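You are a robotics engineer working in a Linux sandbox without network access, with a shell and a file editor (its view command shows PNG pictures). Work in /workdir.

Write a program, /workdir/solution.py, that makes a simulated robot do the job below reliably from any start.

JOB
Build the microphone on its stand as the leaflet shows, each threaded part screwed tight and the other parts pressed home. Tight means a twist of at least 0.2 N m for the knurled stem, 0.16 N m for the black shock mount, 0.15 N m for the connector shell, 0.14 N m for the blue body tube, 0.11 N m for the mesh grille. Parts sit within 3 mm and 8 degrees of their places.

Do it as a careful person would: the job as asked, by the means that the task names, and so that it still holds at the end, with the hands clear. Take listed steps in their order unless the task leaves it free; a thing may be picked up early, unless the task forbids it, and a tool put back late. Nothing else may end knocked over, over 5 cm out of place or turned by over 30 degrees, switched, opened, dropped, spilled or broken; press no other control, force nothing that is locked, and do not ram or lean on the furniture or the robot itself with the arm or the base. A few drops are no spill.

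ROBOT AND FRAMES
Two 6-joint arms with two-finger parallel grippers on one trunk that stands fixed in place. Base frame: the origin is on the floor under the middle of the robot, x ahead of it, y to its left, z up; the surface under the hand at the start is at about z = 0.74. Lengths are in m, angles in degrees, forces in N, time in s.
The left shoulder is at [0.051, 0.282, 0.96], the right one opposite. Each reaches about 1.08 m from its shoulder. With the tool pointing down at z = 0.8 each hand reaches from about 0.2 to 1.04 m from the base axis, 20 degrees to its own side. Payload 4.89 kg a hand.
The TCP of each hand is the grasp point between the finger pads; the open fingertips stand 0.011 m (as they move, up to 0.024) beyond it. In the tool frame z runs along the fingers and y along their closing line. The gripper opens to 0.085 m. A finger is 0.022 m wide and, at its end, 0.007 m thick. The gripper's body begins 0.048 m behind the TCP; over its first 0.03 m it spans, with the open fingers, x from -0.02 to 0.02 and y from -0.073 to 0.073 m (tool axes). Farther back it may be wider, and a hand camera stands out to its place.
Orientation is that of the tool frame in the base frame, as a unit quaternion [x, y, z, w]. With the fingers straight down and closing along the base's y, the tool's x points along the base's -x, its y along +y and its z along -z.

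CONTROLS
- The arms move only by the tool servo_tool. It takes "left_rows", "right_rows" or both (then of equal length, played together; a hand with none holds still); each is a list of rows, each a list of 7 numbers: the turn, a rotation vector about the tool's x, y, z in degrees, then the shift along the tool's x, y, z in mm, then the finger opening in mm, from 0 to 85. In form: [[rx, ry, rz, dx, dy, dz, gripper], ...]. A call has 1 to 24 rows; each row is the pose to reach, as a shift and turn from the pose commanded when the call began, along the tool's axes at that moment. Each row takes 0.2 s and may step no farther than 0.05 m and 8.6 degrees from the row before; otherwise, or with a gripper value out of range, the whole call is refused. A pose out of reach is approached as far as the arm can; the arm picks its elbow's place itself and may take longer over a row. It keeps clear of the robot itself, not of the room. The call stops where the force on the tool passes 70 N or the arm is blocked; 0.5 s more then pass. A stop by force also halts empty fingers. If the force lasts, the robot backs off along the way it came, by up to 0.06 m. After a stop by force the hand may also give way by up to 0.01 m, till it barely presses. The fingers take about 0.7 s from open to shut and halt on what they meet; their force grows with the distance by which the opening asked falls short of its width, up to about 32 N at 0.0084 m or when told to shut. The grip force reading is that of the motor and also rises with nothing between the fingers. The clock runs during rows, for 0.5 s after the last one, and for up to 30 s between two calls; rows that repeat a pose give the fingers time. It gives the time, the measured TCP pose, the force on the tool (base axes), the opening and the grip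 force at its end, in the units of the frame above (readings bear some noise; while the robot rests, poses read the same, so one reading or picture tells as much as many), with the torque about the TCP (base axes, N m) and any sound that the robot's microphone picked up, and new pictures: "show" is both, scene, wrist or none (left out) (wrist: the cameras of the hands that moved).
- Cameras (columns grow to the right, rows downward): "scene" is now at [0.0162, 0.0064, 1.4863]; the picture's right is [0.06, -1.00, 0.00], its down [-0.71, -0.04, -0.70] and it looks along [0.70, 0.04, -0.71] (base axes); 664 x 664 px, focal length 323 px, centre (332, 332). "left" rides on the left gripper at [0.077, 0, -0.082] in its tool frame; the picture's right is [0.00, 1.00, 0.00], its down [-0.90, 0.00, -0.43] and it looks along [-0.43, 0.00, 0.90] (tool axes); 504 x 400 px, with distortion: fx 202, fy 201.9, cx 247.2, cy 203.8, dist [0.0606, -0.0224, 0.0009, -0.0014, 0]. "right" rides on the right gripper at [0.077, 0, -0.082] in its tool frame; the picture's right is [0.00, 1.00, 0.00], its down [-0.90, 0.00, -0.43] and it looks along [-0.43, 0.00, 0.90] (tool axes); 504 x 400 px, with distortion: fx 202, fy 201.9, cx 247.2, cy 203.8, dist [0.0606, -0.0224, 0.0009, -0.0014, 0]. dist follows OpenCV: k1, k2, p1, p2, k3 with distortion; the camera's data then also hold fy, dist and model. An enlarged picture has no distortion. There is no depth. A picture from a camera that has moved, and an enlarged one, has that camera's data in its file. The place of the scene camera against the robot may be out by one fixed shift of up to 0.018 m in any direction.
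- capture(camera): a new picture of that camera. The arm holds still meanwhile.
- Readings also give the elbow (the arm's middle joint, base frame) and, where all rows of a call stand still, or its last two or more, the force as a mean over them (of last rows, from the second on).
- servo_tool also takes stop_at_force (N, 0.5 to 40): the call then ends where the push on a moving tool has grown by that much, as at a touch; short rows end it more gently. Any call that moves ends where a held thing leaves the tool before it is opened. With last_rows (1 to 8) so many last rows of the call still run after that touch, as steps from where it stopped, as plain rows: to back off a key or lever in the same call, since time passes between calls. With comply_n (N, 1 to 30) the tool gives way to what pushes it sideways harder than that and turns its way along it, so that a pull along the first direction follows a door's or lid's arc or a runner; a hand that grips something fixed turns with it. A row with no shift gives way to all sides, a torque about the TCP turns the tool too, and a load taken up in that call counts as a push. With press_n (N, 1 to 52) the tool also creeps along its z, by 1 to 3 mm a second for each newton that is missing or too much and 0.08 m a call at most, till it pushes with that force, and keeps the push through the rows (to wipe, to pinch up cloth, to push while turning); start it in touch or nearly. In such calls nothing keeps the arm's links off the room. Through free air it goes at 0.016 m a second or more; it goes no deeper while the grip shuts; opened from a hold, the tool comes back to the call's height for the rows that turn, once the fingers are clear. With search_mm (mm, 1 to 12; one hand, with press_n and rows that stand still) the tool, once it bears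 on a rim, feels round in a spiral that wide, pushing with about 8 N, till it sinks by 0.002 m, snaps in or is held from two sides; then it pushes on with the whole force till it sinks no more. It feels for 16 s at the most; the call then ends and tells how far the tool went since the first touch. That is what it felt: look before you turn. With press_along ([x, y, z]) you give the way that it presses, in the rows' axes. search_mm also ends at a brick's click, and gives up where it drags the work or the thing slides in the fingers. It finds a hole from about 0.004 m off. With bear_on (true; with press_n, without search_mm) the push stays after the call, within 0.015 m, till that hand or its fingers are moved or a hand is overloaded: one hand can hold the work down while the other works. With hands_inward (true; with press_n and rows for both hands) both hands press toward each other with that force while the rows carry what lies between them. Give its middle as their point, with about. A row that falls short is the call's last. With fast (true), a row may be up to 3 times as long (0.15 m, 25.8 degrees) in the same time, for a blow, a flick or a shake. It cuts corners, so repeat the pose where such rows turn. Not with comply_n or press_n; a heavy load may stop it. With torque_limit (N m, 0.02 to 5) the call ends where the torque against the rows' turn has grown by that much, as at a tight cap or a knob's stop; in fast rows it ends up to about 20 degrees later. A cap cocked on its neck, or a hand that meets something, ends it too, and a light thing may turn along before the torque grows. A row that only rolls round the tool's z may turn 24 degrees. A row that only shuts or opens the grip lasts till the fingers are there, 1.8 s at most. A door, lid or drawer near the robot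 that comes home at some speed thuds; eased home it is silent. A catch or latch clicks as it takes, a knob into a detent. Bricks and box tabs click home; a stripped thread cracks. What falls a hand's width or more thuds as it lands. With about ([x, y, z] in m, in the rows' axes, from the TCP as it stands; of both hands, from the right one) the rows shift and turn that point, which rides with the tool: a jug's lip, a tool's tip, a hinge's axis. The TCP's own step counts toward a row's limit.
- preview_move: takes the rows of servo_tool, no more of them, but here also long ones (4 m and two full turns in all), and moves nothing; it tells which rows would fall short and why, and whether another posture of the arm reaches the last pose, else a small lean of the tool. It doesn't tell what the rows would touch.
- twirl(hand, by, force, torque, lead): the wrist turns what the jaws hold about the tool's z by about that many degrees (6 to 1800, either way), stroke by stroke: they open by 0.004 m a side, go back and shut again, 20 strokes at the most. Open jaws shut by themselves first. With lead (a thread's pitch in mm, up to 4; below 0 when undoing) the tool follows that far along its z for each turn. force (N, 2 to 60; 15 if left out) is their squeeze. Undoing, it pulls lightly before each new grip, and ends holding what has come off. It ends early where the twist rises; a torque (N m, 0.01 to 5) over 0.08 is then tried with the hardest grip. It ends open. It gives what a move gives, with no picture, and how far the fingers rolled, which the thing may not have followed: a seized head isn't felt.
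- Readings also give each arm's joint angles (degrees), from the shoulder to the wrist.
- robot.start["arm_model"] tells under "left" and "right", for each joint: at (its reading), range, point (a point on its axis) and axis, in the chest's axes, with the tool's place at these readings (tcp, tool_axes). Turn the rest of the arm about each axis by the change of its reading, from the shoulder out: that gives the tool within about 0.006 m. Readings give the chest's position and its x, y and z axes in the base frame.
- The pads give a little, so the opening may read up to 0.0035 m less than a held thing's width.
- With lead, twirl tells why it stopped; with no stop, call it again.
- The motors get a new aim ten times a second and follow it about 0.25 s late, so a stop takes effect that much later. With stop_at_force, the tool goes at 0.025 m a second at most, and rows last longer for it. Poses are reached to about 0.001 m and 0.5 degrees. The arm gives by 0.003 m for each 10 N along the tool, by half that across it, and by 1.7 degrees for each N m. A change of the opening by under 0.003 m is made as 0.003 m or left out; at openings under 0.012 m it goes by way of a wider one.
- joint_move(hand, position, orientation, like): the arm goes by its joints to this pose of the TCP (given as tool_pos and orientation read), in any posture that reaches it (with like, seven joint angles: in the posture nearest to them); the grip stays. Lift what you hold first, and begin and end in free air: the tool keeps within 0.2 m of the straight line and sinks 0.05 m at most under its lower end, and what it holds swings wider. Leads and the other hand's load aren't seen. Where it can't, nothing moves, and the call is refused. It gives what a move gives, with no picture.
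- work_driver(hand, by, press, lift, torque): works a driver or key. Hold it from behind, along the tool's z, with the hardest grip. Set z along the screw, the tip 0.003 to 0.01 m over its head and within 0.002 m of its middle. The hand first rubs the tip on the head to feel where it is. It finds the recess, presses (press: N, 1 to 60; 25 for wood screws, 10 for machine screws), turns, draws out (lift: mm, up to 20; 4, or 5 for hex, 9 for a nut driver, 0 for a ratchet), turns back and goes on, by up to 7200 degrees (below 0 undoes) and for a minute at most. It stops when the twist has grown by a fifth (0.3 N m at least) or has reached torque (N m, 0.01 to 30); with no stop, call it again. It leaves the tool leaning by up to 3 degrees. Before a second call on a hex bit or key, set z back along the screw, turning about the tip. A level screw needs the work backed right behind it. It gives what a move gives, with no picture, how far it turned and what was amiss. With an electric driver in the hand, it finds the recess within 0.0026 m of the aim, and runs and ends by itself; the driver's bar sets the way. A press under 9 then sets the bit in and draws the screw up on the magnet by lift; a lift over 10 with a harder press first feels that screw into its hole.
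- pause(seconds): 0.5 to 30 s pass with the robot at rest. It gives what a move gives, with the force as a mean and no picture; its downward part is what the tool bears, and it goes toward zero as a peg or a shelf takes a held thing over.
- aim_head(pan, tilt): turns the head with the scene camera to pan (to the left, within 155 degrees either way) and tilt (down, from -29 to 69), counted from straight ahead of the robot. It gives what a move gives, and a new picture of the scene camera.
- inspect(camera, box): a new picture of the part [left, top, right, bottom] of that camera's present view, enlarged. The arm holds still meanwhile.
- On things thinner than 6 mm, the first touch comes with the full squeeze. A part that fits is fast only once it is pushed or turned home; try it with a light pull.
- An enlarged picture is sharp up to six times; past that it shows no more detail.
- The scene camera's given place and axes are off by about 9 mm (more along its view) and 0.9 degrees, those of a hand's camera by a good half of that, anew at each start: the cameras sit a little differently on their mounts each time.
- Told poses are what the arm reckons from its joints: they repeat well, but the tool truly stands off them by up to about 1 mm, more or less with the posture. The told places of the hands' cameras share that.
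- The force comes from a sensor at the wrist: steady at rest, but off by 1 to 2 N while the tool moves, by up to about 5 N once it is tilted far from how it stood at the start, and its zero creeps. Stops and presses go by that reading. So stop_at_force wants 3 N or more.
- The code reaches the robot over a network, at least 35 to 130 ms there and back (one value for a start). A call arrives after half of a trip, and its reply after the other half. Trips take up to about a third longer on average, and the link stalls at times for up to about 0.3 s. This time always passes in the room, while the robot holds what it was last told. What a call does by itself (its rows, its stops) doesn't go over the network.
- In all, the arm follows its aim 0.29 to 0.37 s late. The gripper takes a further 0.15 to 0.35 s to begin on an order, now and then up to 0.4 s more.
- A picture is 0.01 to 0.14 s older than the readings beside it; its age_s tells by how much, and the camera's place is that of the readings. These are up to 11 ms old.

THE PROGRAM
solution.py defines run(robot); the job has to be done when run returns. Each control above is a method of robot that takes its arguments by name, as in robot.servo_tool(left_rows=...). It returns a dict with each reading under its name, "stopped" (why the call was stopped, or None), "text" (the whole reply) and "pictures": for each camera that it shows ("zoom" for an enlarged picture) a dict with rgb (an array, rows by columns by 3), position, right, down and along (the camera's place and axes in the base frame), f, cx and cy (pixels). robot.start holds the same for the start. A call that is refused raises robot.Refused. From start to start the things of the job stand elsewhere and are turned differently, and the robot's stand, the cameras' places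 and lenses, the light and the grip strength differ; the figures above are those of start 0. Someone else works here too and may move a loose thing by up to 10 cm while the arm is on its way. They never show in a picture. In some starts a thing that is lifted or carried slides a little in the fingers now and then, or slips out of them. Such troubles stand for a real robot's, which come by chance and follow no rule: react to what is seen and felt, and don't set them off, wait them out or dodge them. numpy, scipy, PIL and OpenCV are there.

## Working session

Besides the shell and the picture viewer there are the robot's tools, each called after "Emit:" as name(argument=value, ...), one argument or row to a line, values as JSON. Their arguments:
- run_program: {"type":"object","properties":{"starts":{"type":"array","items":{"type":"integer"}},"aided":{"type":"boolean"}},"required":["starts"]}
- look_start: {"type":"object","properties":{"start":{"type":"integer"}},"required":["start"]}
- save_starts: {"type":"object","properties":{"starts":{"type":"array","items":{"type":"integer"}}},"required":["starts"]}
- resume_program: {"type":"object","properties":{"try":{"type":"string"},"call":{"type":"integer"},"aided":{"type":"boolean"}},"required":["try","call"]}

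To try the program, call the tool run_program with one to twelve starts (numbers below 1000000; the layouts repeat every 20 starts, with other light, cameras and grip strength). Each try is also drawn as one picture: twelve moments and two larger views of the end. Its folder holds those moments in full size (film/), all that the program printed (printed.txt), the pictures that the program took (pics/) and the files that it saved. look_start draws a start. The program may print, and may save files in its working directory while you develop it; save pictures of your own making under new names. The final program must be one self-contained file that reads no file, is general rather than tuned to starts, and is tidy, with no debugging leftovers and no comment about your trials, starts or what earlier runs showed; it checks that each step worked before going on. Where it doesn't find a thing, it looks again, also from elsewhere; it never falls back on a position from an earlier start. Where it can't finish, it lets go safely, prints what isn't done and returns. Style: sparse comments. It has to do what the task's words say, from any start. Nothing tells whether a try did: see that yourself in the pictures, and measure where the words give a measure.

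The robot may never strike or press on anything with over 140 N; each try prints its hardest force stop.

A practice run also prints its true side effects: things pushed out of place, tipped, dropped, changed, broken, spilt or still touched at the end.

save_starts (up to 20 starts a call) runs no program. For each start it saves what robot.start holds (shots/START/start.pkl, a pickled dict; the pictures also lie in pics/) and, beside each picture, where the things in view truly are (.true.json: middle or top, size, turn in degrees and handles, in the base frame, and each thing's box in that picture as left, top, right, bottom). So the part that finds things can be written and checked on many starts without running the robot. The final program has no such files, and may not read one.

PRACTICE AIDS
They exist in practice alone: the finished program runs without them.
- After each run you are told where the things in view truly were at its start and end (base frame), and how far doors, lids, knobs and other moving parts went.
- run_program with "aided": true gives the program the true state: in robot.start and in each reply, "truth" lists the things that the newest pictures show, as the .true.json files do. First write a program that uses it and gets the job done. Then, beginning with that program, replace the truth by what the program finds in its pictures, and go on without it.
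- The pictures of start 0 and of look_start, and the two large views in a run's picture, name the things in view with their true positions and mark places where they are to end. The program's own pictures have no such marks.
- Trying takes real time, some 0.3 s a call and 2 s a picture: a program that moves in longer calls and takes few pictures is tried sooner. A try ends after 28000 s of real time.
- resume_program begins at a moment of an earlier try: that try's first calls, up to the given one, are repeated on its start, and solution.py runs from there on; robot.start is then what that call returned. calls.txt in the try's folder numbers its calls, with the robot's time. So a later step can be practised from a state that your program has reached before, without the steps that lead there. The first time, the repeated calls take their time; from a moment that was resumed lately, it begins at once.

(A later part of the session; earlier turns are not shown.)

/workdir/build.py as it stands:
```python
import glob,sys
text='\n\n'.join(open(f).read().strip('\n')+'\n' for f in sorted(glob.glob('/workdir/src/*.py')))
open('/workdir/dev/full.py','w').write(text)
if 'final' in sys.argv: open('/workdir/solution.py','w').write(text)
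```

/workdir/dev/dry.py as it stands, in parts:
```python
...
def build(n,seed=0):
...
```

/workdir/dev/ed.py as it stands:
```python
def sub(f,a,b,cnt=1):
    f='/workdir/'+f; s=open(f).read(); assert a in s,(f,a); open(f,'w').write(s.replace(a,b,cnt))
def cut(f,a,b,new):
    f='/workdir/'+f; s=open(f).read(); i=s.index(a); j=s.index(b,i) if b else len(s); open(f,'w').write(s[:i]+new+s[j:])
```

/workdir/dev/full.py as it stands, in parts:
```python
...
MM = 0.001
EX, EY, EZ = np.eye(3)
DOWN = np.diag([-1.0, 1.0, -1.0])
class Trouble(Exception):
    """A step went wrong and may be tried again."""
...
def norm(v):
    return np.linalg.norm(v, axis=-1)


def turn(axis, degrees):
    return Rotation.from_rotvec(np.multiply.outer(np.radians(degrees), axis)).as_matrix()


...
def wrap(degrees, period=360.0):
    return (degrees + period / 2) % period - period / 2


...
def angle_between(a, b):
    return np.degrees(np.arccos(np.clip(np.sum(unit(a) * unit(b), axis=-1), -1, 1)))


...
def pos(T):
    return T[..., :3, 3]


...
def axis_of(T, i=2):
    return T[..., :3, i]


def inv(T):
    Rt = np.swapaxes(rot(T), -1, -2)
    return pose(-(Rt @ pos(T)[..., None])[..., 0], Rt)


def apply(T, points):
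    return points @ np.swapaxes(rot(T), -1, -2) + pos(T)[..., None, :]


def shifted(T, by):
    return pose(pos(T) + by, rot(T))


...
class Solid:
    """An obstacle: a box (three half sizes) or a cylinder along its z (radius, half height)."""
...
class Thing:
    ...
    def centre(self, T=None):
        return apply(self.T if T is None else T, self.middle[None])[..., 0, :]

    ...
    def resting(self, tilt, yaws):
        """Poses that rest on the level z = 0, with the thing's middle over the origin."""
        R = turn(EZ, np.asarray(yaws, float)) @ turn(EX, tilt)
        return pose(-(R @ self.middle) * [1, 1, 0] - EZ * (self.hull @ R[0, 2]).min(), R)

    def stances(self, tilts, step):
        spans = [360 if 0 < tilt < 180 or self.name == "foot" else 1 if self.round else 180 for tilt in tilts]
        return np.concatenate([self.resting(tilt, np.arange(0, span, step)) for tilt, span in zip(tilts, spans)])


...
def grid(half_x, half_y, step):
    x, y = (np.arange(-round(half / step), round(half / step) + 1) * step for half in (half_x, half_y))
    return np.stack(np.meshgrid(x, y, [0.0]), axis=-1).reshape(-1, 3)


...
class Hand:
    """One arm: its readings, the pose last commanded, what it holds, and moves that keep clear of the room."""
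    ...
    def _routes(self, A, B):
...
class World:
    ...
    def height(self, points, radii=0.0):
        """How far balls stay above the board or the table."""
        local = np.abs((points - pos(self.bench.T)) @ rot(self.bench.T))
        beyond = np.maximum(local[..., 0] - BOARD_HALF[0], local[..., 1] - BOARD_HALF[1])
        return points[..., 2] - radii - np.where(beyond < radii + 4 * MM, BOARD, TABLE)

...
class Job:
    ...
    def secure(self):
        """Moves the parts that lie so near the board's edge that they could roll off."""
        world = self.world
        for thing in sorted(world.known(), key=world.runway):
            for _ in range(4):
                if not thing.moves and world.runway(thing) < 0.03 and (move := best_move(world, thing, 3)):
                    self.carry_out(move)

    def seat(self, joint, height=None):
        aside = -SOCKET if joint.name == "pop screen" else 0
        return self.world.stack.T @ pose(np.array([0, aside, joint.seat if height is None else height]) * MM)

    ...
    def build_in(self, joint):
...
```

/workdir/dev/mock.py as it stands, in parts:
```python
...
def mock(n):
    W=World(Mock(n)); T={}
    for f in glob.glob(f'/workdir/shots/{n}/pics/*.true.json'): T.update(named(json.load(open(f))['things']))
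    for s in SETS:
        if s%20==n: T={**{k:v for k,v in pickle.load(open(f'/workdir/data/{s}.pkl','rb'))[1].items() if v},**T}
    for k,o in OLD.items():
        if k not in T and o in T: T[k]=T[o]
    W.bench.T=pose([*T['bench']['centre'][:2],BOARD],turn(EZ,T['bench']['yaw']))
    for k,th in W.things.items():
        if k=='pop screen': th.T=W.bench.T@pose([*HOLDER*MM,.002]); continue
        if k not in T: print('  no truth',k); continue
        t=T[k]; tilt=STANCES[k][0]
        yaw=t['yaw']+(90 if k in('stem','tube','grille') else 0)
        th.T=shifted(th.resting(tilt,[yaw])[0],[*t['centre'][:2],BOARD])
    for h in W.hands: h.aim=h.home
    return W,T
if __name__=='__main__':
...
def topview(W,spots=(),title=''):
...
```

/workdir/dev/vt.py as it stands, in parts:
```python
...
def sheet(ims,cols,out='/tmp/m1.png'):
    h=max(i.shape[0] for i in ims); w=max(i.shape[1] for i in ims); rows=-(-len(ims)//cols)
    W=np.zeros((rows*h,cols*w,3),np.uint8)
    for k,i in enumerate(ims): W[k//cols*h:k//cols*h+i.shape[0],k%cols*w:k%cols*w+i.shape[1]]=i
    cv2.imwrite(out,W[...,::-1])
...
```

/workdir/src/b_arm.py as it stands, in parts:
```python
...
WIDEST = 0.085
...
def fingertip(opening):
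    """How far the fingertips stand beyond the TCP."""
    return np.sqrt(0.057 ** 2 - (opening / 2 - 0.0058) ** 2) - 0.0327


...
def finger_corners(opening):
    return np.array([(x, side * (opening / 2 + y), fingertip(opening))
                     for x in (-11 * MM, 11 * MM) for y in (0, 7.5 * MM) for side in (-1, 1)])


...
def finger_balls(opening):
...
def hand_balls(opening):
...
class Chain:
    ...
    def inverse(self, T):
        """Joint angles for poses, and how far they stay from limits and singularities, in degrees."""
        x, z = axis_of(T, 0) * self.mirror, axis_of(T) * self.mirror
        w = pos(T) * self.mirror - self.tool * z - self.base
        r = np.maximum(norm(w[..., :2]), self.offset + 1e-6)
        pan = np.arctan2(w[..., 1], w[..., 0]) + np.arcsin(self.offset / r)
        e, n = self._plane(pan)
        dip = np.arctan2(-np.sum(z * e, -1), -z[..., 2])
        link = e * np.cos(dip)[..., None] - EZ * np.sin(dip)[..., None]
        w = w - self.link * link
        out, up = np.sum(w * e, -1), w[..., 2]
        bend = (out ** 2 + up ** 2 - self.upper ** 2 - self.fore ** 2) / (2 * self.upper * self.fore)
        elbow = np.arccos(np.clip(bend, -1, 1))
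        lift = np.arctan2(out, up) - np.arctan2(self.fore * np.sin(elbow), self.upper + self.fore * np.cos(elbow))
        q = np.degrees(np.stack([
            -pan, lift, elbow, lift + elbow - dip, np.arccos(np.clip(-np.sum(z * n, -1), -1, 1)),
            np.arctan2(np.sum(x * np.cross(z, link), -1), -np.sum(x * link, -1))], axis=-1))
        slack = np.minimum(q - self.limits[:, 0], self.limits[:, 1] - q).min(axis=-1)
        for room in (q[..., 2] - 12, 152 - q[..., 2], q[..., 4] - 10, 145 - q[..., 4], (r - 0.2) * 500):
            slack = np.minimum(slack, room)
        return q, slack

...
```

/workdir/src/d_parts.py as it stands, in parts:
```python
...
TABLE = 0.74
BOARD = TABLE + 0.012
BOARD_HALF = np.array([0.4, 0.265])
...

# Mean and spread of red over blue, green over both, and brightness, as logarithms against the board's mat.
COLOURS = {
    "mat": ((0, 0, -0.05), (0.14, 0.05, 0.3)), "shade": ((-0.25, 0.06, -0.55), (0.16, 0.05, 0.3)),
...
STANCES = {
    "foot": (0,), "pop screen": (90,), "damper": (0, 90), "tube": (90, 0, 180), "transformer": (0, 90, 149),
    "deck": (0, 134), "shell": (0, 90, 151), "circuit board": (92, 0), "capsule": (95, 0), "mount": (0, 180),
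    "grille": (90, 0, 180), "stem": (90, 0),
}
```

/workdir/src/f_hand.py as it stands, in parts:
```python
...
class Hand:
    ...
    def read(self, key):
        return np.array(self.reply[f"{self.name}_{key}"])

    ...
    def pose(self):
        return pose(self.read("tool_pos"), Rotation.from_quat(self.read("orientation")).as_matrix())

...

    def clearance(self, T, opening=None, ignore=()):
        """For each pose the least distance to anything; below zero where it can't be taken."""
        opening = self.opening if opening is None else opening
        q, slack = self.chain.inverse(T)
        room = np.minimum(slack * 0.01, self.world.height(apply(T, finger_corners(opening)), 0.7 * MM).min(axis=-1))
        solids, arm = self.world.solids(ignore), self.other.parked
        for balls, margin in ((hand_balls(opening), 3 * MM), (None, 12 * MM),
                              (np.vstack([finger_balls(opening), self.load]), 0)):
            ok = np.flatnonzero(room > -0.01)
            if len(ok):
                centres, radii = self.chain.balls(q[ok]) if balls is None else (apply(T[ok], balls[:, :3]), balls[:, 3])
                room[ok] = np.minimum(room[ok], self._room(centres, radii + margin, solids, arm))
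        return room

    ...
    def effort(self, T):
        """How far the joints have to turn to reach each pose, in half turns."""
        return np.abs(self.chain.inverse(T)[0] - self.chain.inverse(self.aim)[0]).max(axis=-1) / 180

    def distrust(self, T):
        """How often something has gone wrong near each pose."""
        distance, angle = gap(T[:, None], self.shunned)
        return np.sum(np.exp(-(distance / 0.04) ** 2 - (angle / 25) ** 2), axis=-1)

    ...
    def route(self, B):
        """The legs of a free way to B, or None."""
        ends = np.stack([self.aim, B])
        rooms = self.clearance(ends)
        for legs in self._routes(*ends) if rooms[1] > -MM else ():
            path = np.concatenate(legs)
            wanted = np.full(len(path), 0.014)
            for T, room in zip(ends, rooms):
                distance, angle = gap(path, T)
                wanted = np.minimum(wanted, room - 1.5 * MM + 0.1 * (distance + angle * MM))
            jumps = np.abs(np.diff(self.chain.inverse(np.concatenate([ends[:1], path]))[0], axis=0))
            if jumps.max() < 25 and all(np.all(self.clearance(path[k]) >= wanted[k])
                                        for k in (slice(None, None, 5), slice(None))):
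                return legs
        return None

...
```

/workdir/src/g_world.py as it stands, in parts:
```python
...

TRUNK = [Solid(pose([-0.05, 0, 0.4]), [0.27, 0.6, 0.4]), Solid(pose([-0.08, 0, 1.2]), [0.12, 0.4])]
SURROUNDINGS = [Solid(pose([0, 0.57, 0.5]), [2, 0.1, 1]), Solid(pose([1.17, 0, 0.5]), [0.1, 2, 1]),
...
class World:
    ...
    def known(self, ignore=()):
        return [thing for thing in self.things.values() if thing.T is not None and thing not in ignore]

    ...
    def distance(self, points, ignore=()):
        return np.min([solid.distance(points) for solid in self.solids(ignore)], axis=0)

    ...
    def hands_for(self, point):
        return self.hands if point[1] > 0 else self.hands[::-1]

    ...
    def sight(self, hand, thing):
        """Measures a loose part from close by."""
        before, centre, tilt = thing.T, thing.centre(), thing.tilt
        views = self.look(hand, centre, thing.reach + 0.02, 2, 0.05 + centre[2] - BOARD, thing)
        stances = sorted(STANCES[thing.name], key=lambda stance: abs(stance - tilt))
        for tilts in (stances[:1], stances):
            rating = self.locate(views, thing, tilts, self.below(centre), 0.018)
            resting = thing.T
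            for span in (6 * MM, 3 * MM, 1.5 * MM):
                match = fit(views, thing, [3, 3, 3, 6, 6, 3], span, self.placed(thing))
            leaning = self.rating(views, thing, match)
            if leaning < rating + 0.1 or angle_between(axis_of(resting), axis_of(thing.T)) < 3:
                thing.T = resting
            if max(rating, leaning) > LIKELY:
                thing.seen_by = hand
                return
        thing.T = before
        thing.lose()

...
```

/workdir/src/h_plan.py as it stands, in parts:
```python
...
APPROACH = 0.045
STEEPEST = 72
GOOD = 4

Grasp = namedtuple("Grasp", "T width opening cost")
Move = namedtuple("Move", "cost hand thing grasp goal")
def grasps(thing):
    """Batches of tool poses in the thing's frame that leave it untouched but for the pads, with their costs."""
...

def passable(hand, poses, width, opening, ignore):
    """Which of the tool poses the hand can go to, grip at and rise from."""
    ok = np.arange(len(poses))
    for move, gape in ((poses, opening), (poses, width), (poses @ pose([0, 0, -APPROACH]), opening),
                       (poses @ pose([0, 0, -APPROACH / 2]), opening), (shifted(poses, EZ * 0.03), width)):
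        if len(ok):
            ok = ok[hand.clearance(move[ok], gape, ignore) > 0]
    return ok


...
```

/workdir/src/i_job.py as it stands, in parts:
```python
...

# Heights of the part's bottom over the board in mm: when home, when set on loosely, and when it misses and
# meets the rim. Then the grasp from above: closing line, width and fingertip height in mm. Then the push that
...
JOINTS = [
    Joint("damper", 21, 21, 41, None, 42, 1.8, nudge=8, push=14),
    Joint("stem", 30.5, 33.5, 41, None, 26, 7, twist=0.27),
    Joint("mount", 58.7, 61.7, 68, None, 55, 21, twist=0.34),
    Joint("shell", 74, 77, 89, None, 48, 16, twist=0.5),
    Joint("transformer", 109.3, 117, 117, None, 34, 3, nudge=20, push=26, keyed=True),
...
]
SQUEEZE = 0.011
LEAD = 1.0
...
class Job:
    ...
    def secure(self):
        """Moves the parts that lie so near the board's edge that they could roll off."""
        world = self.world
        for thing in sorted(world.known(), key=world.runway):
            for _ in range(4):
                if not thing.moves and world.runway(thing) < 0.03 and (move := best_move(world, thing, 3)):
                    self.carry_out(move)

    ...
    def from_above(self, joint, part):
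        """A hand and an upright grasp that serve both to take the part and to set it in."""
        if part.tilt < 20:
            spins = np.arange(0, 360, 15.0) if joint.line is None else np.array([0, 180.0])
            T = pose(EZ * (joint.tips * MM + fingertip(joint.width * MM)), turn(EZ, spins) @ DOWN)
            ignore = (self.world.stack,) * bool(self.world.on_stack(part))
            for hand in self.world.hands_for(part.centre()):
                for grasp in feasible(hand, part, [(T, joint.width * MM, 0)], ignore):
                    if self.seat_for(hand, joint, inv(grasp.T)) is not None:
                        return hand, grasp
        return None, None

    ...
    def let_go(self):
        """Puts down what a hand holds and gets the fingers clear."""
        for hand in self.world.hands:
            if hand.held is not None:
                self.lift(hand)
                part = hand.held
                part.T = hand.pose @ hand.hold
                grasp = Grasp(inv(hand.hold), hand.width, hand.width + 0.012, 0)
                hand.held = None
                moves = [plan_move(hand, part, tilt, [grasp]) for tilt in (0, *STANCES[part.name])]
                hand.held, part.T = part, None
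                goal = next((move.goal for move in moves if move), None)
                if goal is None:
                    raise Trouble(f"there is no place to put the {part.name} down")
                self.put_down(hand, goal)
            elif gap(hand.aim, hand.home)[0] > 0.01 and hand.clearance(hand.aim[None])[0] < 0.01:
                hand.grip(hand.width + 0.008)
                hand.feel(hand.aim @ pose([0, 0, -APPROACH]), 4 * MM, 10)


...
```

Emit:
run_program(
  starts=[2],
  aided=true,
)

```text
start 2: the program ran to its end; ended at 9 s after 71 calls; force stops 0; side effects: none; picture: runs/044_start2/film.png
truly, at the start (base frame, m): heavy round stand foot middle [0.486, 0.003, 0.772], turned 83.0 degrees; red rubber damper middle [0.62, 0.165, 0.757], turned -49.0 degrees; knurled stem middle [0.64, 0.092, 0.765], turned 95.0 degrees; black shock mount middle [0.498, 0.2, 0.767], turned 173.0 degrees; connector shell middle [0.677, 0.339, 0.774], turned 88.0 degrees; copper output transformer middle [0.655, 0.044, 0.764], turned 173.0 degrees; green circuit board middle [0.332, -0.357, 0.749], turned 91.0 degrees; blue body tube middle [0.421, -0.373, 0.776], turned 156.0 degrees; cream capsule deck middle [0.633, -0.185, 0.766], turned -54.0 degrees; gold microphone capsule middle [0.575, -0.356, 0.758], turned -1.0 degrees; mesh grille middle [0.64, -0.353, 0.777], turned 155.0 degrees; pop screen middle [0.428, -0.277, 0.878], turned -94.0 degrees; microphone leaflet middle [0.799, -0.002, 0.885], turned -94.0 degrees; microphone work board middle [0.638, 0.009, 0.754], turned -94.0 degrees
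truly, at the end (base frame, m): heavy round stand foot middle [0.486, 0.003, 0.772], turned 83.0 degrees; red rubber damper middle [0.62, 0.165, 0.757], turned -49.0 degrees; knurled stem middle [0.64, 0.092, 0.765], turned 95.0 degrees; black shock mount middle [0.498, 0.2, 0.767], turned 173.0 degrees; connector shell middle [0.677, 0.339, 0.774], turned 88.0 degrees; copper output transformer middle [0.655, 0.044, 0.764], turned 173.0 degrees; green circuit board middle [0.332, -0.357, 0.749], turned 91.0 degrees; blue body tube middle [0.421, -0.373, 0.776], turned 156.0 degrees; cream capsule deck middle [0.633, -0.185, 0.766], turned -54.0 degrees; gold microphone capsule middle [0.575, -0.356, 0.758], turned -1.0 degrees; mesh grille middle [0.64, -0.353, 0.777], turned 155.0 degrees; pop screen middle [0.428, -0.277, 0.878], turned -94.0 degrees
meet the robot's body; short by 0.003 m and 1.0 degrees; no clear posture reaches the last pose from here; it d
-0.33 0 180 149 151 153 155 157 0.30 [-10 -10 159 148  90 159] right hand would fall short: row 11 (row 11: the arm would meet the robot's body; short by 0.004 m and 1.0 degrees; no clear posture reaches the last pose from here; it d
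-0.33 25 0 149 151 154 156 158 0.41 [-10  15 161 201  85 -19] right hand would fall short: row 12 (row 12: the arm would meet the robot's body; short by 0.014 m and 1.0 degrees; no clear posture reaches the last pose from here; it d
-0.33 25 90 149 151 154 156 158 0.41 [ -10   15  161  201   85 -109] right hand would fall short: row 12 (row 12: the arm would meet the robot's body; short by 0.014 m and 3.0 degrees; no clear posture reaches the last pose from here; it d
-0.33 25 180 149 151 154 156 158 0.41 [-10  15 161 201  85 160] right hand would fall short: row 11 (row 11: the arm would meet the robot's body; short by 0.015 m and 5.0 degrees; no clear posture reaches the last pose from here; it d
-0.2 0 0 149 151 152 154 155 157 158 0.20 [ 26 -10 159 148  90  16] right hand would fall short: row 10 (row 10: the arm would meet the robot's body; short by 0.004 m and 0.0 degrees; no clear posture reaches the last pose from here; it d
-0.2 0 90 149 151 152 154 155 157 0.21 [ 24  -8 158 149  90 -75] right hand would fall short: row 10 (row 10: the arm would meet the robot's body; short by 0.004 m and 1.0 degrees; no clear posture reaches the last pose from here; it d
-0.2 0 180 0.30 [  17    1  149  150   90 -172] right hand would fall short: row 11 (row 11: joint 6 at its end (1 is at the shoulder); short by 0.004 m and 12.0 degrees; another posture of the arm reaches the last pos
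-0.2 25 0 148 150 151 153 155 157 158 0.32 [ 24  14 160 197 100  12] right hand would fall short: row 12 (row 12: the arm would meet the robot's body; short by 0.009 m and 0.0 degrees; no clear posture reaches the last pose from here; it d
-0.2 25 90 148 150 151 153 155 157 158 0.32 [ 24  14 160 197 100 -77] right hand would fall short: row 12 (row 12: the arm would meet the robot's body; short by 0.009 m and 1.0 degrees; no clear posture reaches the last pose from here; it d
-0.2 25 180 0.42 [  16   19  148  191   97 -174] right hand would fall short: row 11 (row 11: joint 6 at its end (1 is at the shoulder); short by 0.002 m and 9.0 degrees; another posture of the arm reaches the last pose
0 0 0 
0 0 90 
0 0 180 
0 25 0 
0 25 90 
0 25 180
```

```bash
cd /workdir; cat > /tmp/e8.py <<'EOF'
import sys; sys.path.insert(0,'/workdir/dev')
from ed import *
sub('src/b_arm.py',"152 - q[..., 2]","157.5 - q[..., 2]")
sub('src/g_world.py',"Solid(pose([-0.05, 0, 0.4]), [0.27, 0.6, 0.4])","Solid(pose([-0.05, 0, 0.4]), [0.26, 0.6, 0.4])")
f='src/f_hand.py'
sub(f,"def clearance(self, T, opening=None, ignore=()):","def clearance(self, T, opening=None, ignore=(), margin=12 * MM):")
sub(f,'''        for balls, margin in ((hand_balls(opening), 3 * MM), (None, 12 * MM),
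                              (np.vstack([finger_balls(opening), self.load]), 0)):
            ok = np.flatnonzero(room > -0.01)''','''        for balls, share in ((hand_balls(opening), 0.25), (None, 1), (np.vstack([finger_balls(opening), self.load]), 0)):
            ok = np.flatnonzero(room > -0.02)''')
sub(f,"radii + margin, solids, arm))","radii + share * margin, solids, arm))")
sub(f,"if rooms[1] > -MM else ():","if rooms[1] > -0.012 else ():")
s=open('/workdir/src/i_job.py').read()
head=s[s.index('# Heights of the part'):s.index('SQUEEZE =')]
sub('src/i_job.py',head,'')
sub('src/d_parts.py',"# Mean and spread of red",head+"\n# Mean and spread of red")
f='src/h_plan.py'
cut(f,'def passable(',None,'''def grasps_from_above(thing):
    joint = next(joint for joint in JOINTS if joint.name == thing.name)
    spins = np.arange(0, 360, 15.0 if joint.line is None else 180.0)
    T = pose(EZ * (joint.tips * MM + fingertip(joint.width * MM)), turn(EZ, spins) @ DOWN)
    return [(T, joint.width * MM, 0)]


def passable(hand, poses, width, spare, ignore, margin=12 * MM):
    """Which of the tool poses the hand can go to, grip at and rise from."""
    ok, opening = np.arange(len(poses)), min(width + spare, WIDEST)
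    for move, gape in ((poses, opening), (poses, width), (poses @ pose([0, 0, -APPROACH]), opening),
                       (poses @ pose([0, 0, -APPROACH / 2]), opening), (shifted(poses, EZ * 0.03), width)):
        if len(ok):
            ok = ok[hand.clearance(move[ok], gape, ignore, margin) > 0]
    return ok


def lean_cost(T):
    return (angle_between(axis_of(T), -EZ) / 45) ** 2


def feasible(hand, thing, batches, ignore=()):
    """The grasps that the hand can take the thing by, the best first."""
    found = []
    for T, width, costs in batches:
        tools, left = thing.T @ T, np.arange(len(T))
        costs = costs + lean_cost(tools) + 0.2 * hand.effort(tools) + 2 * hand.distrust(tools)
        for spare, margin, dearer in ((0.006, 2 * MM, 3), (0.006, 12 * MM, 1), (0.012, 12 * MM, 0)):
            ok = left[passable(hand, tools[left], width, spare, (thing, *ignore), margin)]
            found += [Grasp(T[i], width, min(width + spare, WIDEST), costs[i] + dearer) for i in ok]
            left = ok
    best = {grasp.T.tobytes(): grasp for grasp in found}
    return sorted(best.values(), key=lambda grasp: grasp.cost)


def free_spots(world, thing, count=10):
    """Places on the board with room for a hand all round, near the thing and the stand, and their costs."""
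    spots = apply(world.bench.T, grid(*(BOARD_HALF - 0.035 - thing.reach / 2), 0.02))
    room = np.min([world.distance(spots + EZ * z, (thing,)) - radius
                   for z, radius in ((0.01, 0.045 + thing.reach / 2), (0.1, 0.1), (0.2, 0.14))], axis=0)
    costs = 25 * np.maximum(-room, 0) + norm(spots - thing.centre()) + 0.5 * norm(spots - pos(world.stack.T))
    costs[world.distance(spots + EZ * 0.01, (thing,)) < thing.reach + 0.008] = np.inf
    chosen = []
    while len(chosen) < count and np.isfinite(costs.min()):
        chosen.append((spots[costs.argmin()], costs.min()))
        costs[norm(spots - chosen[-1][0]) < 0.07] = np.inf
    return chosen


def fit_to_rest(rest, options):
    """Those of the grasps with which a thing can be set down in a pose, the best first."""
    usable = [grasp._replace(cost=grasp.cost + lean_cost(rest @ grasp.T)) for grasp in options
              if angle_between(axis_of(rest @ grasp.T), -EZ) < STEEPEST
              and apply(rest @ grasp.T, finger_corners(grasp.width))[:, 2].min() > 0.7 * MM]
    balls = {width: hand_balls(width + 0.012) for width in {grasp.width for grasp in usable}}
    usable = [grasp for grasp in usable
              if np.all(apply(rest @ grasp.T, balls[grasp.width][:, :3])[:, 2] > balls[grasp.width][:, 3] + 3 * MM)]
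    return sorted(usable, key=lambda grasp: grasp.cost)


def goals_for(world, thing, tilt):
    """Poses to put a thing down in, and their costs, which are high where it couldn't be taken on from there."""
    rests, spots, now = thing.resting(tilt, np.arange(0, 360, 20)), free_spots(world, thing), thing.T
    goals = np.array([shifted(rest, spot) for spot, _ in spots for rest in rests]).reshape(-1, 4, 4)
    thing.T = rests[0]
    onward = [Grasp(T, width, width, cost) for batch, width, costs in (grasps if tilt else grasps_from_above)(thing)
              for T, cost in zip(batch, np.broadcast_to(costs, len(batch)))]
    thing.T = now
    if tilt:
        onward = fit_to_rest(thing.resting(0, [0])[0], fit_to_rest(rests[0], onward))
    prospects = np.full(len(goals), 9.0)
    for grasp in onward[:12] if tilt else onward[::len(onward) // 2]:
        for hand in world.hands:
            left = np.flatnonzero(prospects > grasp.cost - onward[0].cost)
            ok = passable(hand, goals[left] @ grasp.T, grasp.width, 0.02, (thing,), 0.02)
            prospects[left[ok]] = grasp.cost - onward[0].cost
    return goals, prospects + np.repeat([cost for _, cost in spots], len(rests))


def plan_move(hand, thing, options, goals, costs):
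    """The best way to bring a thing to one of the goals with one of the grasps."""
    best = None
    ranked = fit_to_rest(shifted(goals[0], -EZ * BOARD), options) if len(goals) else []
    for grasp in ranked[:10] + ranked[10:130:4]:
        left = np.flatnonzero(grasp.cost + costs < (best.cost - 0.3 if best else np.inf))
        ok = left[passable(hand, goals[left] @ grasp.T, grasp.width, 0.012, (thing,))]
        if len(ok):
            turns = np.abs(hand.chain.inverse(goals[ok] @ grasp.T)[0] - hand.chain.inverse(thing.T @ grasp.T)[0])
            i = ok[np.argmin(costs[ok] + turns.max(axis=-1) / 360 + hand.distrust(goals[ok] @ grasp.T))]
            best = Move(grasp.cost + costs[i], hand, thing, grasp, goals[i])
    return best


def best_move(world, thing):
    """The best way to stand a thing up at a free spot, or else to lay it where it can be stood up."""
    options = [(hand, feasible(hand, thing, grasps(thing))) for hand in world.hands_for(thing.centre())]
    lying, moves = [tilt for tilt in STANCES[thing.name] if abs(tilt - 90) < 10 and thing.tilt > 45], []
    for tilt in [0] + lying if any(found for _, found in options) else []:
        goals, costs = goals_for(world, thing, tilt)
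        costs += (3.5 + 3 * thing.moves) * bool(tilt)
        moves += [plan_move(hand, thing, found, goals, costs + 0.3 * rank) for rank, (hand, found) in enumerate(options)]
        if any(move and move.cost < GOOD for move in moves):
            break
    return min(filter(None, moves), key=lambda move: move.cost, default=None)


def clearing_move(world, point, spare):
    """A move that takes one of the parts nearest to a point away from it."""
    loose = [thing for thing in world.known((spare, world.stack)) if thing.name != "pop screen"]
    for thing in sorted(loose, key=lambda thing: norm(thing.centre() - point) - thing.reach + 0.05 * thing.moves)[:3]:
        if norm(thing.centre() - point) - thing.reach < 0.16 and (move := best_move(world, thing)):
            return move
    return None


def next_move(world, part):
    """The next move toward having the part stand free: of the part itself, or of another that is in the way."""
    move = best_move(world, part)
    if move is None or move.cost > 2 * GOOD:
        other = clearing_move(world, part.centre(), part)
        if other and move:
            T, other.thing.T = other.thing.T, None
            after, other.thing.T = best_move(world, part), T
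            other = other if after and after.cost < move.cost - 2 else None
        move = other or move
    if move is None:
        raise Trouble(f"no hand can get at the {part.name}")
    return move
''')
sub(f,"GOOD = 4","GOOD = 5")
f='src/i_job.py'
sub(f,"best_move(world, thing, 3)","best_move(world, thing)")
cut(f,"            spins = np.arange(0, 360, 15.0) if joint.line","            ignore = (self.world.stack,)","")
sub(f,"feasible(hand, part, [(T, joint.width * MM, 0)], ignore)","feasible(hand, part, grasps_from_above(part), ignore)")
cut(f,"                moves = [plan_move(hand, part, tilt, [grasp])","                hand.held, part.T = part, None","""                moves = [plan_move(hand, part, [grasp], *goals_for(self.world, part, tilt))
                         for tilt in (0, *STANCES[part.name])]
""")
EOF
python /tmp/e8.py; python build.py; python - <<'EOF'
import sys; sys.path.insert(0,'/workdir/dev')
from mock import *
for n in range(20):
    W,T=mock(n)
    print(n,[(k[:4],(apply(inv(W.bench.T),np.array([t['centre']]))[0]/MM).astype(int).tolist(),t['tilt'],round(wrap(t['yaw']-T['bench']['yaw']))) for k,t in T.items() if k not in('bench','foot','pop screen') and min(abs(t['tilt']-a) for a in (0,90,92,95))>1.5 or k=='circuit board' and t['centre'][2]<.755])
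EOF
```

```text
0 []
1 []
2 [('pcb', [386, -279, -3], 76, -175), ('circ', [386, -279, -3], 76, -175)]
3 [('pcb', [123, -273, -2], 76, 136), ('circ', [123, -273, -2], 76, 136)]
4 []
5 []
6 []
7 []
8 []
9 []
10 []
11 []
12 []
13 []
14 []
15 []
16 []
17 []
18 []
19 []
```

```bash
cd /workdir; cat > /tmp/e9.py <<'EOF'
import sys; sys.path.insert(0,'/workdir/dev')
from ed import *
sub('src/d_parts.py','"circuit board": (92, 0)','"circuit board": (92, 76, 0)')
sub('src/g_world.py','''        stances = sorted(STANCES[thing.name], key=lambda stance: abs(stance - tilt))
        for tilts in (stances[:1], stances):
''','''        stances = STANCES[thing.name]
        for tilts in ([stance for stance in stances if abs(stance - tilt) < 25] or stances, stances):
''')
sub('dev/mock.py',"[*t['centre'][:2],BOARD])\n","[*t['centre'][:2],BOARD])\n        if t['tilt']==76: th.T=shifted(th.resting(76,[yaw])[0],[*t['centre'][:2],TABLE])\n")
EOF
python /tmp/e9.py; python build.py; cd dev; export OMP_NUM_THREADS=1; (timeout 570 python dry.py 1 2 3 4 5 6 7 8 9 0 > /tmp/a1.txt 2>&1 &  timeout 570 python dry.py 10 11 12 13 14 15 16 17 18 19 > /tmp/a2.txt 2>&1; wait); cat /tmp/a1.txt /tmp/a2.txt
```

```text
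1 stem^l(3.1 40>49 w26) circ~r(6.2 1>1 w30) FAIL circuit board: the right hand has no free way ['prepare', 'co', 'carry_out', 'take', 'take', 'travel'] 18s 1728 rows
2 tube^r(4.4 19>70 w47) stem^l(3.1 40>49 w26) circ~r(5.9 5>21 w30) FAIL circuit board: the right hand has no free way ['prepare', 'co', 'carry_out', 'take', 'take', 'travel'] 29s 1971 rows
3 stem^l(3.3 30>59 w26) circ^r(4.6 16>59 w30) tube^l(4.2 19>70 w47) caps~r(4.8 4>4 w32) caps^r(4.2 45>49 w32) gril~r(3.9 0>0 w50) gril^r(2.3 39>50 w50) 64s 5181 rows
4 stem^l(4.1 19>70 w26) circ^r(4.2 42>49 w30) tube^r(3.0 19>70 w47) caps~r(7.0 11>11 w42) caps^l(4.2 45>50 w32) gril~r(4.3 20>20 w50) gril^r(2.4 40>49 w50) 44s 4814 rows
5 gril^r(2.6 40>49 w50) stem^l(3.3 39>50 w26) circ~r(5.9 18>18 w30) circ^r(4.1 41>50 w30) tube^r(2.4 39>50 w47) caps^r(4.6 35>59 w32) 44s 4691 rows
6 stem^r(3.2 39>50 w26) circ~r(5.5 1>1 w30) circ^r(3.9 42>49 w30) tube~r(5.7 0>0 w47) tube^r(2.5 40>49 w47) deck~r(1.8 19>19 w22) caps^r(4.4 45>50 w32) gril^r(4.3 33>59 w50) 58s 4978 rows
7 stem~l(4.3 0>0 w26) stem^l(3.2 39>50 w26) circ^r(4.2 41>50 w30) tube^l(3.3 30>59 w47) FAIL tube: the left hand has no free way ['prepare', 'look', 'travel', 'park', 'travel'] 39s 2648 rows
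8 stem^r(3.1 39>50 w26) circ~l(5.6 1>1 w30) circ^r(4.1 41>50 w30) tube~r(3.9 0>0 w47) tube^r(2.4 39>50 w47) deck~r(1.3 9>9 w22) caps~r(8.8 4>4 w32) caps^r(4.3 45>50 w32) gril~r(3.9 9>9 w50) gril^r(2.3 39>50 w50) pop ~r(4.6 20>20 w11) 68s 5489 rows
9 stem^l(3.9 19>70 w26) circ^r(4.2 41>50 w30) tube^r(2.9 29>60 w47) deck~r(1.4 9>9 w22) caps~r(5.9 14>14 w32) caps^r(4.2 45>49 w32) gril^l(2.9 39>50 w50) 61s 5019 rows
0 tube^l(3.2 39>50 w47) FAIL damper: the left hand has no free way ['co', 'carry_out', 'put_down', 'travel'] 22s 155 rows
10 stem~r(4.0 0>0 w26) stem^r(3.0 39>50 w26) circ^r(4.1 42>49 w30) tube^r(2.5 40>49 w47) deck~r(1.3 9>9 w22) caps~l(6.0 4>4 w32) caps^l(4.8 45>50 w32) gril^r(3.0 29>59 w50) 59s 5228 rows
11 stem^r(4.0 19>70 w26) circ~l(5.7 1>1 w30) circ^r(4.0 41>50 w30) tube~r(3.9 0>0 w47) tube^r(2.4 39>50 w47) deck~r(1.8 20>20 w22) caps~r(4.8 4>4 w32) caps^r(4.1 45>50 w32) gril^r(4.2 59>29 w50) pop ~r(4.6 20>20 w11) 57s 5427 rows
12 stem^l(3.1 40>49 w26) circ^r(4.0 42>49 w30) tube~r(4.2 10>10 w47) tube^r(2.5 40>49 w47) FAIL tube: the right hand has no free way ['prepare', 'look', 'travel', 'park', 'travel'] 40s 2484 rows
13 stem^l(3.7 30>59 w26) circ^r(3.9 42>49 w30) tube^r(2.4 39>50 w47) caps^r(4.5 54>40 w32) gril^r(2.9 59>29 w50) 39s 4719 rows
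14 gril^l(2.7 40>49 w50) stem^l(3.2 40>49 w26) circ~r(5.5 1>1 w30) circ^r(4.0 42>49 w30) tube^r(3.2 59>29 w47) caps~r(5.8 14>15 w32) caps^r(4.3 45>50 w32) 54s 4793 rows
15 stem~l(4.1 0>0 w26) stem^l(3.2 39>50 w26) circ^r(4.0 41>50 w30) tube^r(3.9 42>50 w47) caps^r(4.5 45>50 w32) gril~l(4.2 10>10 w50) gril^r(2.3 40>49 w50) 71s 4944 rows
16 gril^r(2.5 39>50 w50) stem^l(3.1 39>50 w26) circ^r(4.2 32>59 w30) tube^l(4.3 19>70 w47) deck~r(1.7 20>20 w22) caps~l(5.1 4>4 w32) caps^r(4.1 45>49 w32) 72s 5244 rows
17 tube~r(4.9 20>20 w47) stem^l(3.4 30>59 w26) circ^r(4.1 51>40 w30) tube^r(2.3 40>49 w47) gril~l(4.2 9>10 w50) FAIL capsule: no hand can get at the capsule ['prepare', 'next_move'] 74s 3510 rows
18 stem^l(3.1 40>49 w26) circ~r(6.0 11>11 w30) circ^r(3.9 42>50 w30) tube^r(3.7 19>70 w47) caps~l(7.1 4>4 w42) caps^r(4.3 45>50 w32) gril^r(3.8 51>40 w50) 51s 5118 rows
```

```bash
cd /workdir/dev; cp t_dbg.py why.py; sed -i "/^if __name__/,\$d" why.py; cat > t_dbg.py <<'EOF'
from why import *
_route=Hand.route
def route(h,B):
    r=_route(h,B)
    if r is None and 'look' not in [f.name for f in __import__('traceback').extract_stack()][-3:]:
        for T in (h.aim,B): print('  end',pos(T),'lean %d'%angle_between(axis_of(T),-EZ),'room %.1f'%(h.clearance(T[None])[0]/MM),*why(h,T,h.opening,()))
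        best=[]
        for i,legs in enumerate(h._routes(h.aim,B)):
            p=np.concatenate(legs); c=h.clearance(p); j=np.abs(np.diff(h.chain.inverse(p)[0],axis=0)).max()
            if j<25: best.append((c.min(),i,c))
        best.sort(key=lambda b:-b[0])
        for b in best[:2]: print('  ',b[1],(b[2]/MM).astype(int).tolist()[:25],(b[2]/MM).astype(int).tolist()[-25:])
    return r
Hand.route=route
_sf=Job.seat_for
def sf(j,h,joint,hold):
    r=_sf(j,h,joint,hold)
    if r is None:
        for a in (0,180): print('  seat',joint.name,h.name,*why(h,j.seat(joint)@pose(R=turn(EZ,a))@inv(hold),joint.width*MM+.02,(j.world.stack,j.world.things[joint.name])))
    return r
Job.seat_for=sf
for n in map(int,sys.argv[1:]):
    j=build(n%20,n//20); print(n); dry.out=[]
    try:
        for joint in JOINTS:
            j.secure()
            if joint.name=='pop screen':
                p=j.world.things[joint.name]
                for h in j.world.hands:
                    for T in grasps_from_above(p)[0][0]: print('  pop',h.name,*why(h,p.T@T,.02,(p,)))
            j.build_in(joint)
    except Trouble as e:
        print(joint.name,e); th=j.world.things[joint.name]
        if 'get at' in str(e):
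            sheet([topview(j.world)],1)
            for h in j.world.hands:
              for T,w,c in grasps(th):
                for t in T:
                    P=th.T@t
                    if abs(axis_of(P,1)[2])<.1 and j.world.height(apply(P,finger_corners(w)),.7*MM).min()>0 and angle_between(axis_of(P),-EZ)<45: print(' ',h.name,int(w/MM),int(angle_between(axis_of(P),-EZ)),*why(h,P,w+.006,(th,)))
EOF
export OMP_NUM_THREADS=1; (python t_dbg.py 1 2 0 7 > /tmp/a1.txt 2>&1 & python t_dbg.py 12 11 17 > /tmp/a2.txt 2>&1; wait); cat /tmp/a1.txt /tmp/a2.txt | uniq | cut -c1-230 | head -90
```

```text
1
  end [ 0.374 -0.371  0.809] lean 19 room 15.5 {} [-31  -3 150 136  72 -62]
  end [ 0.351 -0.372  0.822] lean 1 room 9.7 {} [-19 -10 154 144  88 -60]
   44 [15, 15, 15, 16, 19, 20, 20, 20, 20, 20, 20, 20, 20, 17, 13, 10, 14, 17, 20, 20, 20, 20, 20, 20, 20] [15, 14, 15, 15, 16, 17, 17, 18, 19, 20, 20, 20, 20, 20, 20, 19, 18, 18, 17, 20, 20, 20, 16, 13, 9]
   197 [20, 20, 20, 20, 20, 20, 20, 20, 20, 20, 20, 20, 20, 20, 20, 20, 20, 20, 20, 20, 20, 20, 20, 18, 17] [18, 19, 20, 20, 20, 20, 20, 20, 20, 20, 20, 20, 20, 20, 20, 20, 20, 20, 20, 20, 20, 16, 12, 10, 9]
circuit board the right hand has no free way
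2
  end [ 0.332 -0.357  0.836] lean 0 room 16.0 {} [-15 -16 153 137  90 104]
  end [ 0.33  -0.357  0.818] lean 5 room 16.6 {} [-14  -9 151 136  91 164]
   114 [19, 20, 20, 20, 20, 20, 20, 20, 20, 20, 20, 20, 20, 20, 20, 20, 20, 20, 20, 20, 20, 20, 20, 20, 20] [20, 20, 20, 20, 20, 20, 20, 20, 20, 20, 20, 20, 20, 20, 20, 20, 20, 20, 20, 17, 14, 13, 13, 14, 16]
   191 [16, 17, 17, 18, 19, 19, 20, 20, 20, 20, 20, 20, 20, 20, 20, 20, 20, 20, 20, 20, 17, 13, 10, 7, 5] [20, 20, 20, 20, 20, 20, 20, 20, 20, 20, 20, 20, 20, 20, 20, 20, 20, 20, 20, 20, 20, 20, 20, 20, 16]
circuit board the right hand has no free way
0
  end [ 0.465 -0.203  0.816] lean 39 room 9.3 {} [ 35  49  72 103  53  61]
  end [ 0.668 -0.176  0.826] lean 50 room 17.9 {} [ 31  53  87 189  75 -12]
   53 [10, 12, 14, 17, 19, 17, 13, 11, 12, 12, 13, 15, 16, 13, 11, 10, 10, 11, 13, 17, 20, 20, 20, 20, 20] [20, 20, 20, 20, 20, 20, 20, 20, 20, 20, 20, 20, 20, 20, 20, 20, 20, 20, 20, 20, 20, 20, 20, 20, 17]
   180 [10, 11, 10, 9, 8, 9, 11, 14, 18, 20, 20, 20, 20, 20, 20, 20, 20, 20, 20, 20, 20, 20, 20, 20, 20] [20, 20, 20, 20, 20, 20, 20, 20, 20, 20, 20, 20, 20, 20, 20, 20, 20, 20, 20, 20, 20, 20, 20, 20, 17]
damper the left hand has no free way
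7
  end [ 0.522 -0.057  0.817] lean 59 room 5.6 {} [ 42  73  25  41 113 -14]
  end [0.38 0.4  1.33] lean 0 room 20.0 {} [-21 -19  76  57  90 -21]
   220 [5, 4, 6, 10, 13, 20, 20, 20, 20, 20, 20, 20, 20, 20, 20, 5, 20, 20, 20, 20, 20, 20, 20, 20, 20] [20, 20, 20, 20, 20, 20, 20, 20, 20, 20, 20, 20, 20, 20, 20, 20, 20, 20, 20, 20, 20, 20, 20, 20, 20]
   131 [5, 4, 5, 8, 11, 17, 20, 20, 20, 20, 20, 20, 20, 20, 20, 20, 20, 20, 20, 20, 20, 20, 20, 20, 20] [20, 20, 20, 20, 20, 20, 20, 20, 20, 20, 20, 20, 20, 20, 20, 20, 20, 20, 20, 20, 20, 20, 20, 20, 20]
tube the left hand has no free way
12
  end [0.529 0.113 0.822] lean 49 room -0.4 {'fing-tube': 0} [  52   47   88  144  139 -101]
  end [ 0.38 -0.4   1.33] lean 0 room 20.0 {} [-21 -19  76  57  90 -21]
   58 [0, 0, 3, 5, 4, 3, 2, 2, 1, 0, 0, 0, 0, 0, 0, 0, 0, 0, 0, 1, 1, 1, 2, 2, 3] [20, 20, 20, 20, 20, 20, 20, 20, 20, 20, 20, 20, 20, 20, 20, 20, 20, 20, 20, 20, 20, 20, 20, 20, 20]
   1 [0, 0, 0, 3, 6, 5, 4, 3, 2, 2, 1, 1, 1, 1, 1, 1, 1, 1, 1, 1, 2, 2, 2, 3, 3] [20, 20, 20, 20, 20, 20, 20, 20, 20, 20, 20, 20, 20, 20, 20, 20, 20, 20, 20, 20, 20, 20, 20, 20, 20]
tube the right hand has no free way
11
  pop left {'slack': -120, 'arm-trunk': -26, 'arm-other': -16} [ 62  70   0  70  90 -27]
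  pop left {'slack': -120, 'arm-trunk': -26, 'arm-other': -16} [ 62  70   0  70  90 152]
  pop right {'arm-trunk': -30} [-34 -30 131 101  90  55]
  pop right {'arm-trunk': -30} [ -34  -30  131  101   90 -124]
17
capsule no hand can get at the capsule
  left 32 4 {'hand-pop screen': -16, 'arm-trunk': -35, 'arm-pop screen': -30} [ 63  66  40 109  94  64]
  left 32 4 {'hand-pop screen': -42, 'arm-trunk': -13, 'arm-pop screen': -57} [ 60  69  34 100  85  61]
  left 32 4 {'hand-pop screen': -42, 'arm-trunk': -13, 'arm-pop screen': -57} [  60   69   34  100   85 -118]
  left 32 4 {'hand-pop screen': -16, 'arm-trunk': -35, 'arm-pop screen': -30} [  63   66   40  109   94 -115]
  left 32 34 {'hand-trunk': -14, 'arm-trunk': -91, 'arm-pop screen': -6, 'arm-other': -88} [ 71  66  50 128 123  68]
  left 32 25 {'arm-trunk': -73, 'arm-pop screen': -10, 'arm-other': -52} [ 68  65  48 122 113  67]
  left 32 14 {'arm-trunk': -53, 'arm-pop screen': -12, 'arm-other': -10} [ 65  65  44 115 103  66]
  left 32 4 {'hand-pop screen': -24, 'arm-trunk': -31, 'arm-pop screen': -38} [ 63  66  39 108  94  64]
  left 32 4 {'hand-pop screen': -42, 'arm-trunk': -11, 'arm-pop screen': -56} [ 60  69  32 100  85  61]
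  left 32 35 {'slack': -120, 'hand-pop screen': -17, 'arm-pop screen': -10} [  54   86    0   64   61 -130]
  left 32 24 {'slack': -23, 'hand-pop screen': -16, 'arm-pop screen': -31} [  56   80    9   76   69 -125]
  left 32 14 {'hand-pop screen': -32, 'arm-trunk': -5, 'arm-pop screen': -44} [  58   72   26   91   77 -121]
  left 32 4 {'hand-pop screen': -40, 'arm-trunk': -17, 'arm-pop screen': -55} [  61   68   35  101   85 -117]
  left 32 4 {'hand-pop screen': -7, 'arm-trunk': -39, 'arm-pop screen': -22} [  64   65   41  109   94 -114]
  left 32 4 {'hand-pop screen': -7, 'arm-trunk': -39, 'arm-pop screen': -22} [ 64  65  41 109  94  65]
  left 32 4 {'hand-pop screen': -40, 'arm-trunk': -17, 'arm-pop screen': -55} [ 61  68  35 101  85  62]
  left 32 14 {'hand-pop screen': -32, 'arm-trunk': -5, 'arm-pop screen': -44} [58 72 26 91 77 58]
  left 32 25 {'slack': -23, 'hand-pop screen': -16, 'arm-pop screen': -31} [56 80  9 76 69 54]
  left 32 34 {'slack': -120, 'hand-pop screen': -17, 'arm-pop screen': -10} [54 86  0 64 61 49]
  left 32 4 {'hand-pop screen': -42, 'arm-trunk': -11, 'arm-pop screen': -56} [  60   69   32  100   85 -118]
  left 32 4 {'hand-pop screen': -24, 'arm-trunk': -31, 'arm-pop screen': -38} [  63   66   39  108   94 -115]
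  left 32 14 {'arm-trunk': -53, 'arm-pop screen': -12, 'arm-other': -10} [  65   65   44  115  103 -113]
  left 32 25 {'hand-pop screen': -4, 'arm-trunk': -73, 'arm-pop screen': -10, 'arm-other': -52} [  68   65   48  122  113 -112]
  left 32 34 {'hand-pop screen': -4, 'arm-trunk': -91, 'arm-pop screen': -6, 'arm-other': -88} [  71   66   50  128  123 -111]
  left 32 44 {'arm-trunk': -106, 'arm-other': -94} [  73   68   51  134  132 -111]
  left 42 4 {'hand-pop screen': -33, 'arm-trunk': -16, 'arm-pop screen': -48} [ 61  70  30  99  85 -27]
  left 42 11 {'hand-pop screen': -46, 'arm-trunk': -14, 'arm-pop screen': -65} [ 60  62  49 118  80 -28]
  left 42 11 {'slack': -120, 'hand-pop screen': -17, 'arm-trunk': -22, 'arm-foot': -9, 'arm-pop screen': -31} [ 62  84   0  73  90 152]
  left 42 4 {'hand-pop screen': -46, 'arm-trunk': -15, 'arm-pop screen': -64} [ 60  66  38 103  85 151]
  left 42 4 {'hand-pop screen': -46, 'arm-trunk': -15, 'arm-pop screen': -64} [ 60  66  38 103  85 -28]
  left 42 11 {'slack': -120, 'hand-pop screen': -17, 'arm-trunk': -22, 'arm-foot': -9, 'arm-pop screen': -31} [ 62  84   0  73  90 -27]
  left 42 4 {'hand-pop screen': -33, 'arm-trunk': -16, 'arm-pop screen': -48} [ 61  70  30  99  85 152]
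  left 42 11 {'hand-pop screen': -46, 'arm-trunk': -14, 'arm-pop screen': -65} [ 60  62  49 118  80 151]
  right 32 4 {'slack': -36, 'hand-pop screen': -16, 'arm-pop screen': -30} [-29   1 161 166  87 -29]
  right 32 4 {'hand-pop screen': -42, 'arm-pop screen': -57} [-24   2 153 151  92 -25]
  right 32 4 {'hand-pop screen': -42, 'arm-pop screen': -57} [-24   2 153 151  92 154]
  right 32 4 {'slack': -36, 'hand-pop screen': -16, 'arm-pop screen': -30} [-29   1 161 166  87 150]
  right 32 34 {'slack': -458, 'hand-trunk': -14, 'arm-ground': -191, 'arm-trunk': -254} [ -67 -140  175   48   57  -64]
  right 32 25 {'slack': -225} [-45  73 180 271  72 -43]
  right 32 14 {'slack': -104, 'arm-pop screen': -1} [-34   6 167 186  81 -34]
  right 32 4 {'slack': -21, 'hand-pop screen': -24, 'arm-pop screen': -38} [-28   1 159 165  87 -28]
  right 32 4 {'hand-pop screen': -42, 'arm-pop screen': -56} [-23   3 151 151  92 -24]
  right 32 35 {'hand-pop screen': -17, 'arm-pop screen': -17} [-16  16 131 114 100 165]
  right 32 24 {'hand-pop screen': -16, 'arm-pop screen': -31} [-18  10 139 125  98 161]
  right 32 14 {'hand-pop screen': -32, 'arm-pop screen': -42} [-21   5 146 137  95 158]
  right 32 4 {'hand-pop screen': -40, 'arm-pop screen': -55} [-25   1 154 150  92 154]
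  right 32 4 {'slack': -49, 'hand-pop screen': -7, 'arm-pop screen': -22} [-30   0 162 166  87 148]
  right 32 4 {'slack': -49, 'hand-pop screen': -7, 'arm-pop screen': -22} [-30   0 162 166  87 -31]
  right 32 4 {'hand-pop screen': -40, 'arm-pop screen': -55} [-25   1 154 150  92 -25]
  right 32 14 {'hand-pop screen': -32, 'arm-pop screen': -42} [-21   5 146 137  95 -21]
  right 32 25 {'hand-pop screen': -16, 'arm-pop screen': -31} [-18  10 139 125  98 -18]
  right 32 34 {'hand-pop screen': -17, 'arm-pop screen': -17} [-16  16 131 114 100 -14]
  right 32 4 {'hand-pop screen': -42, 'arm-pop screen': -56} [-23   3 151 151  92 155]
```

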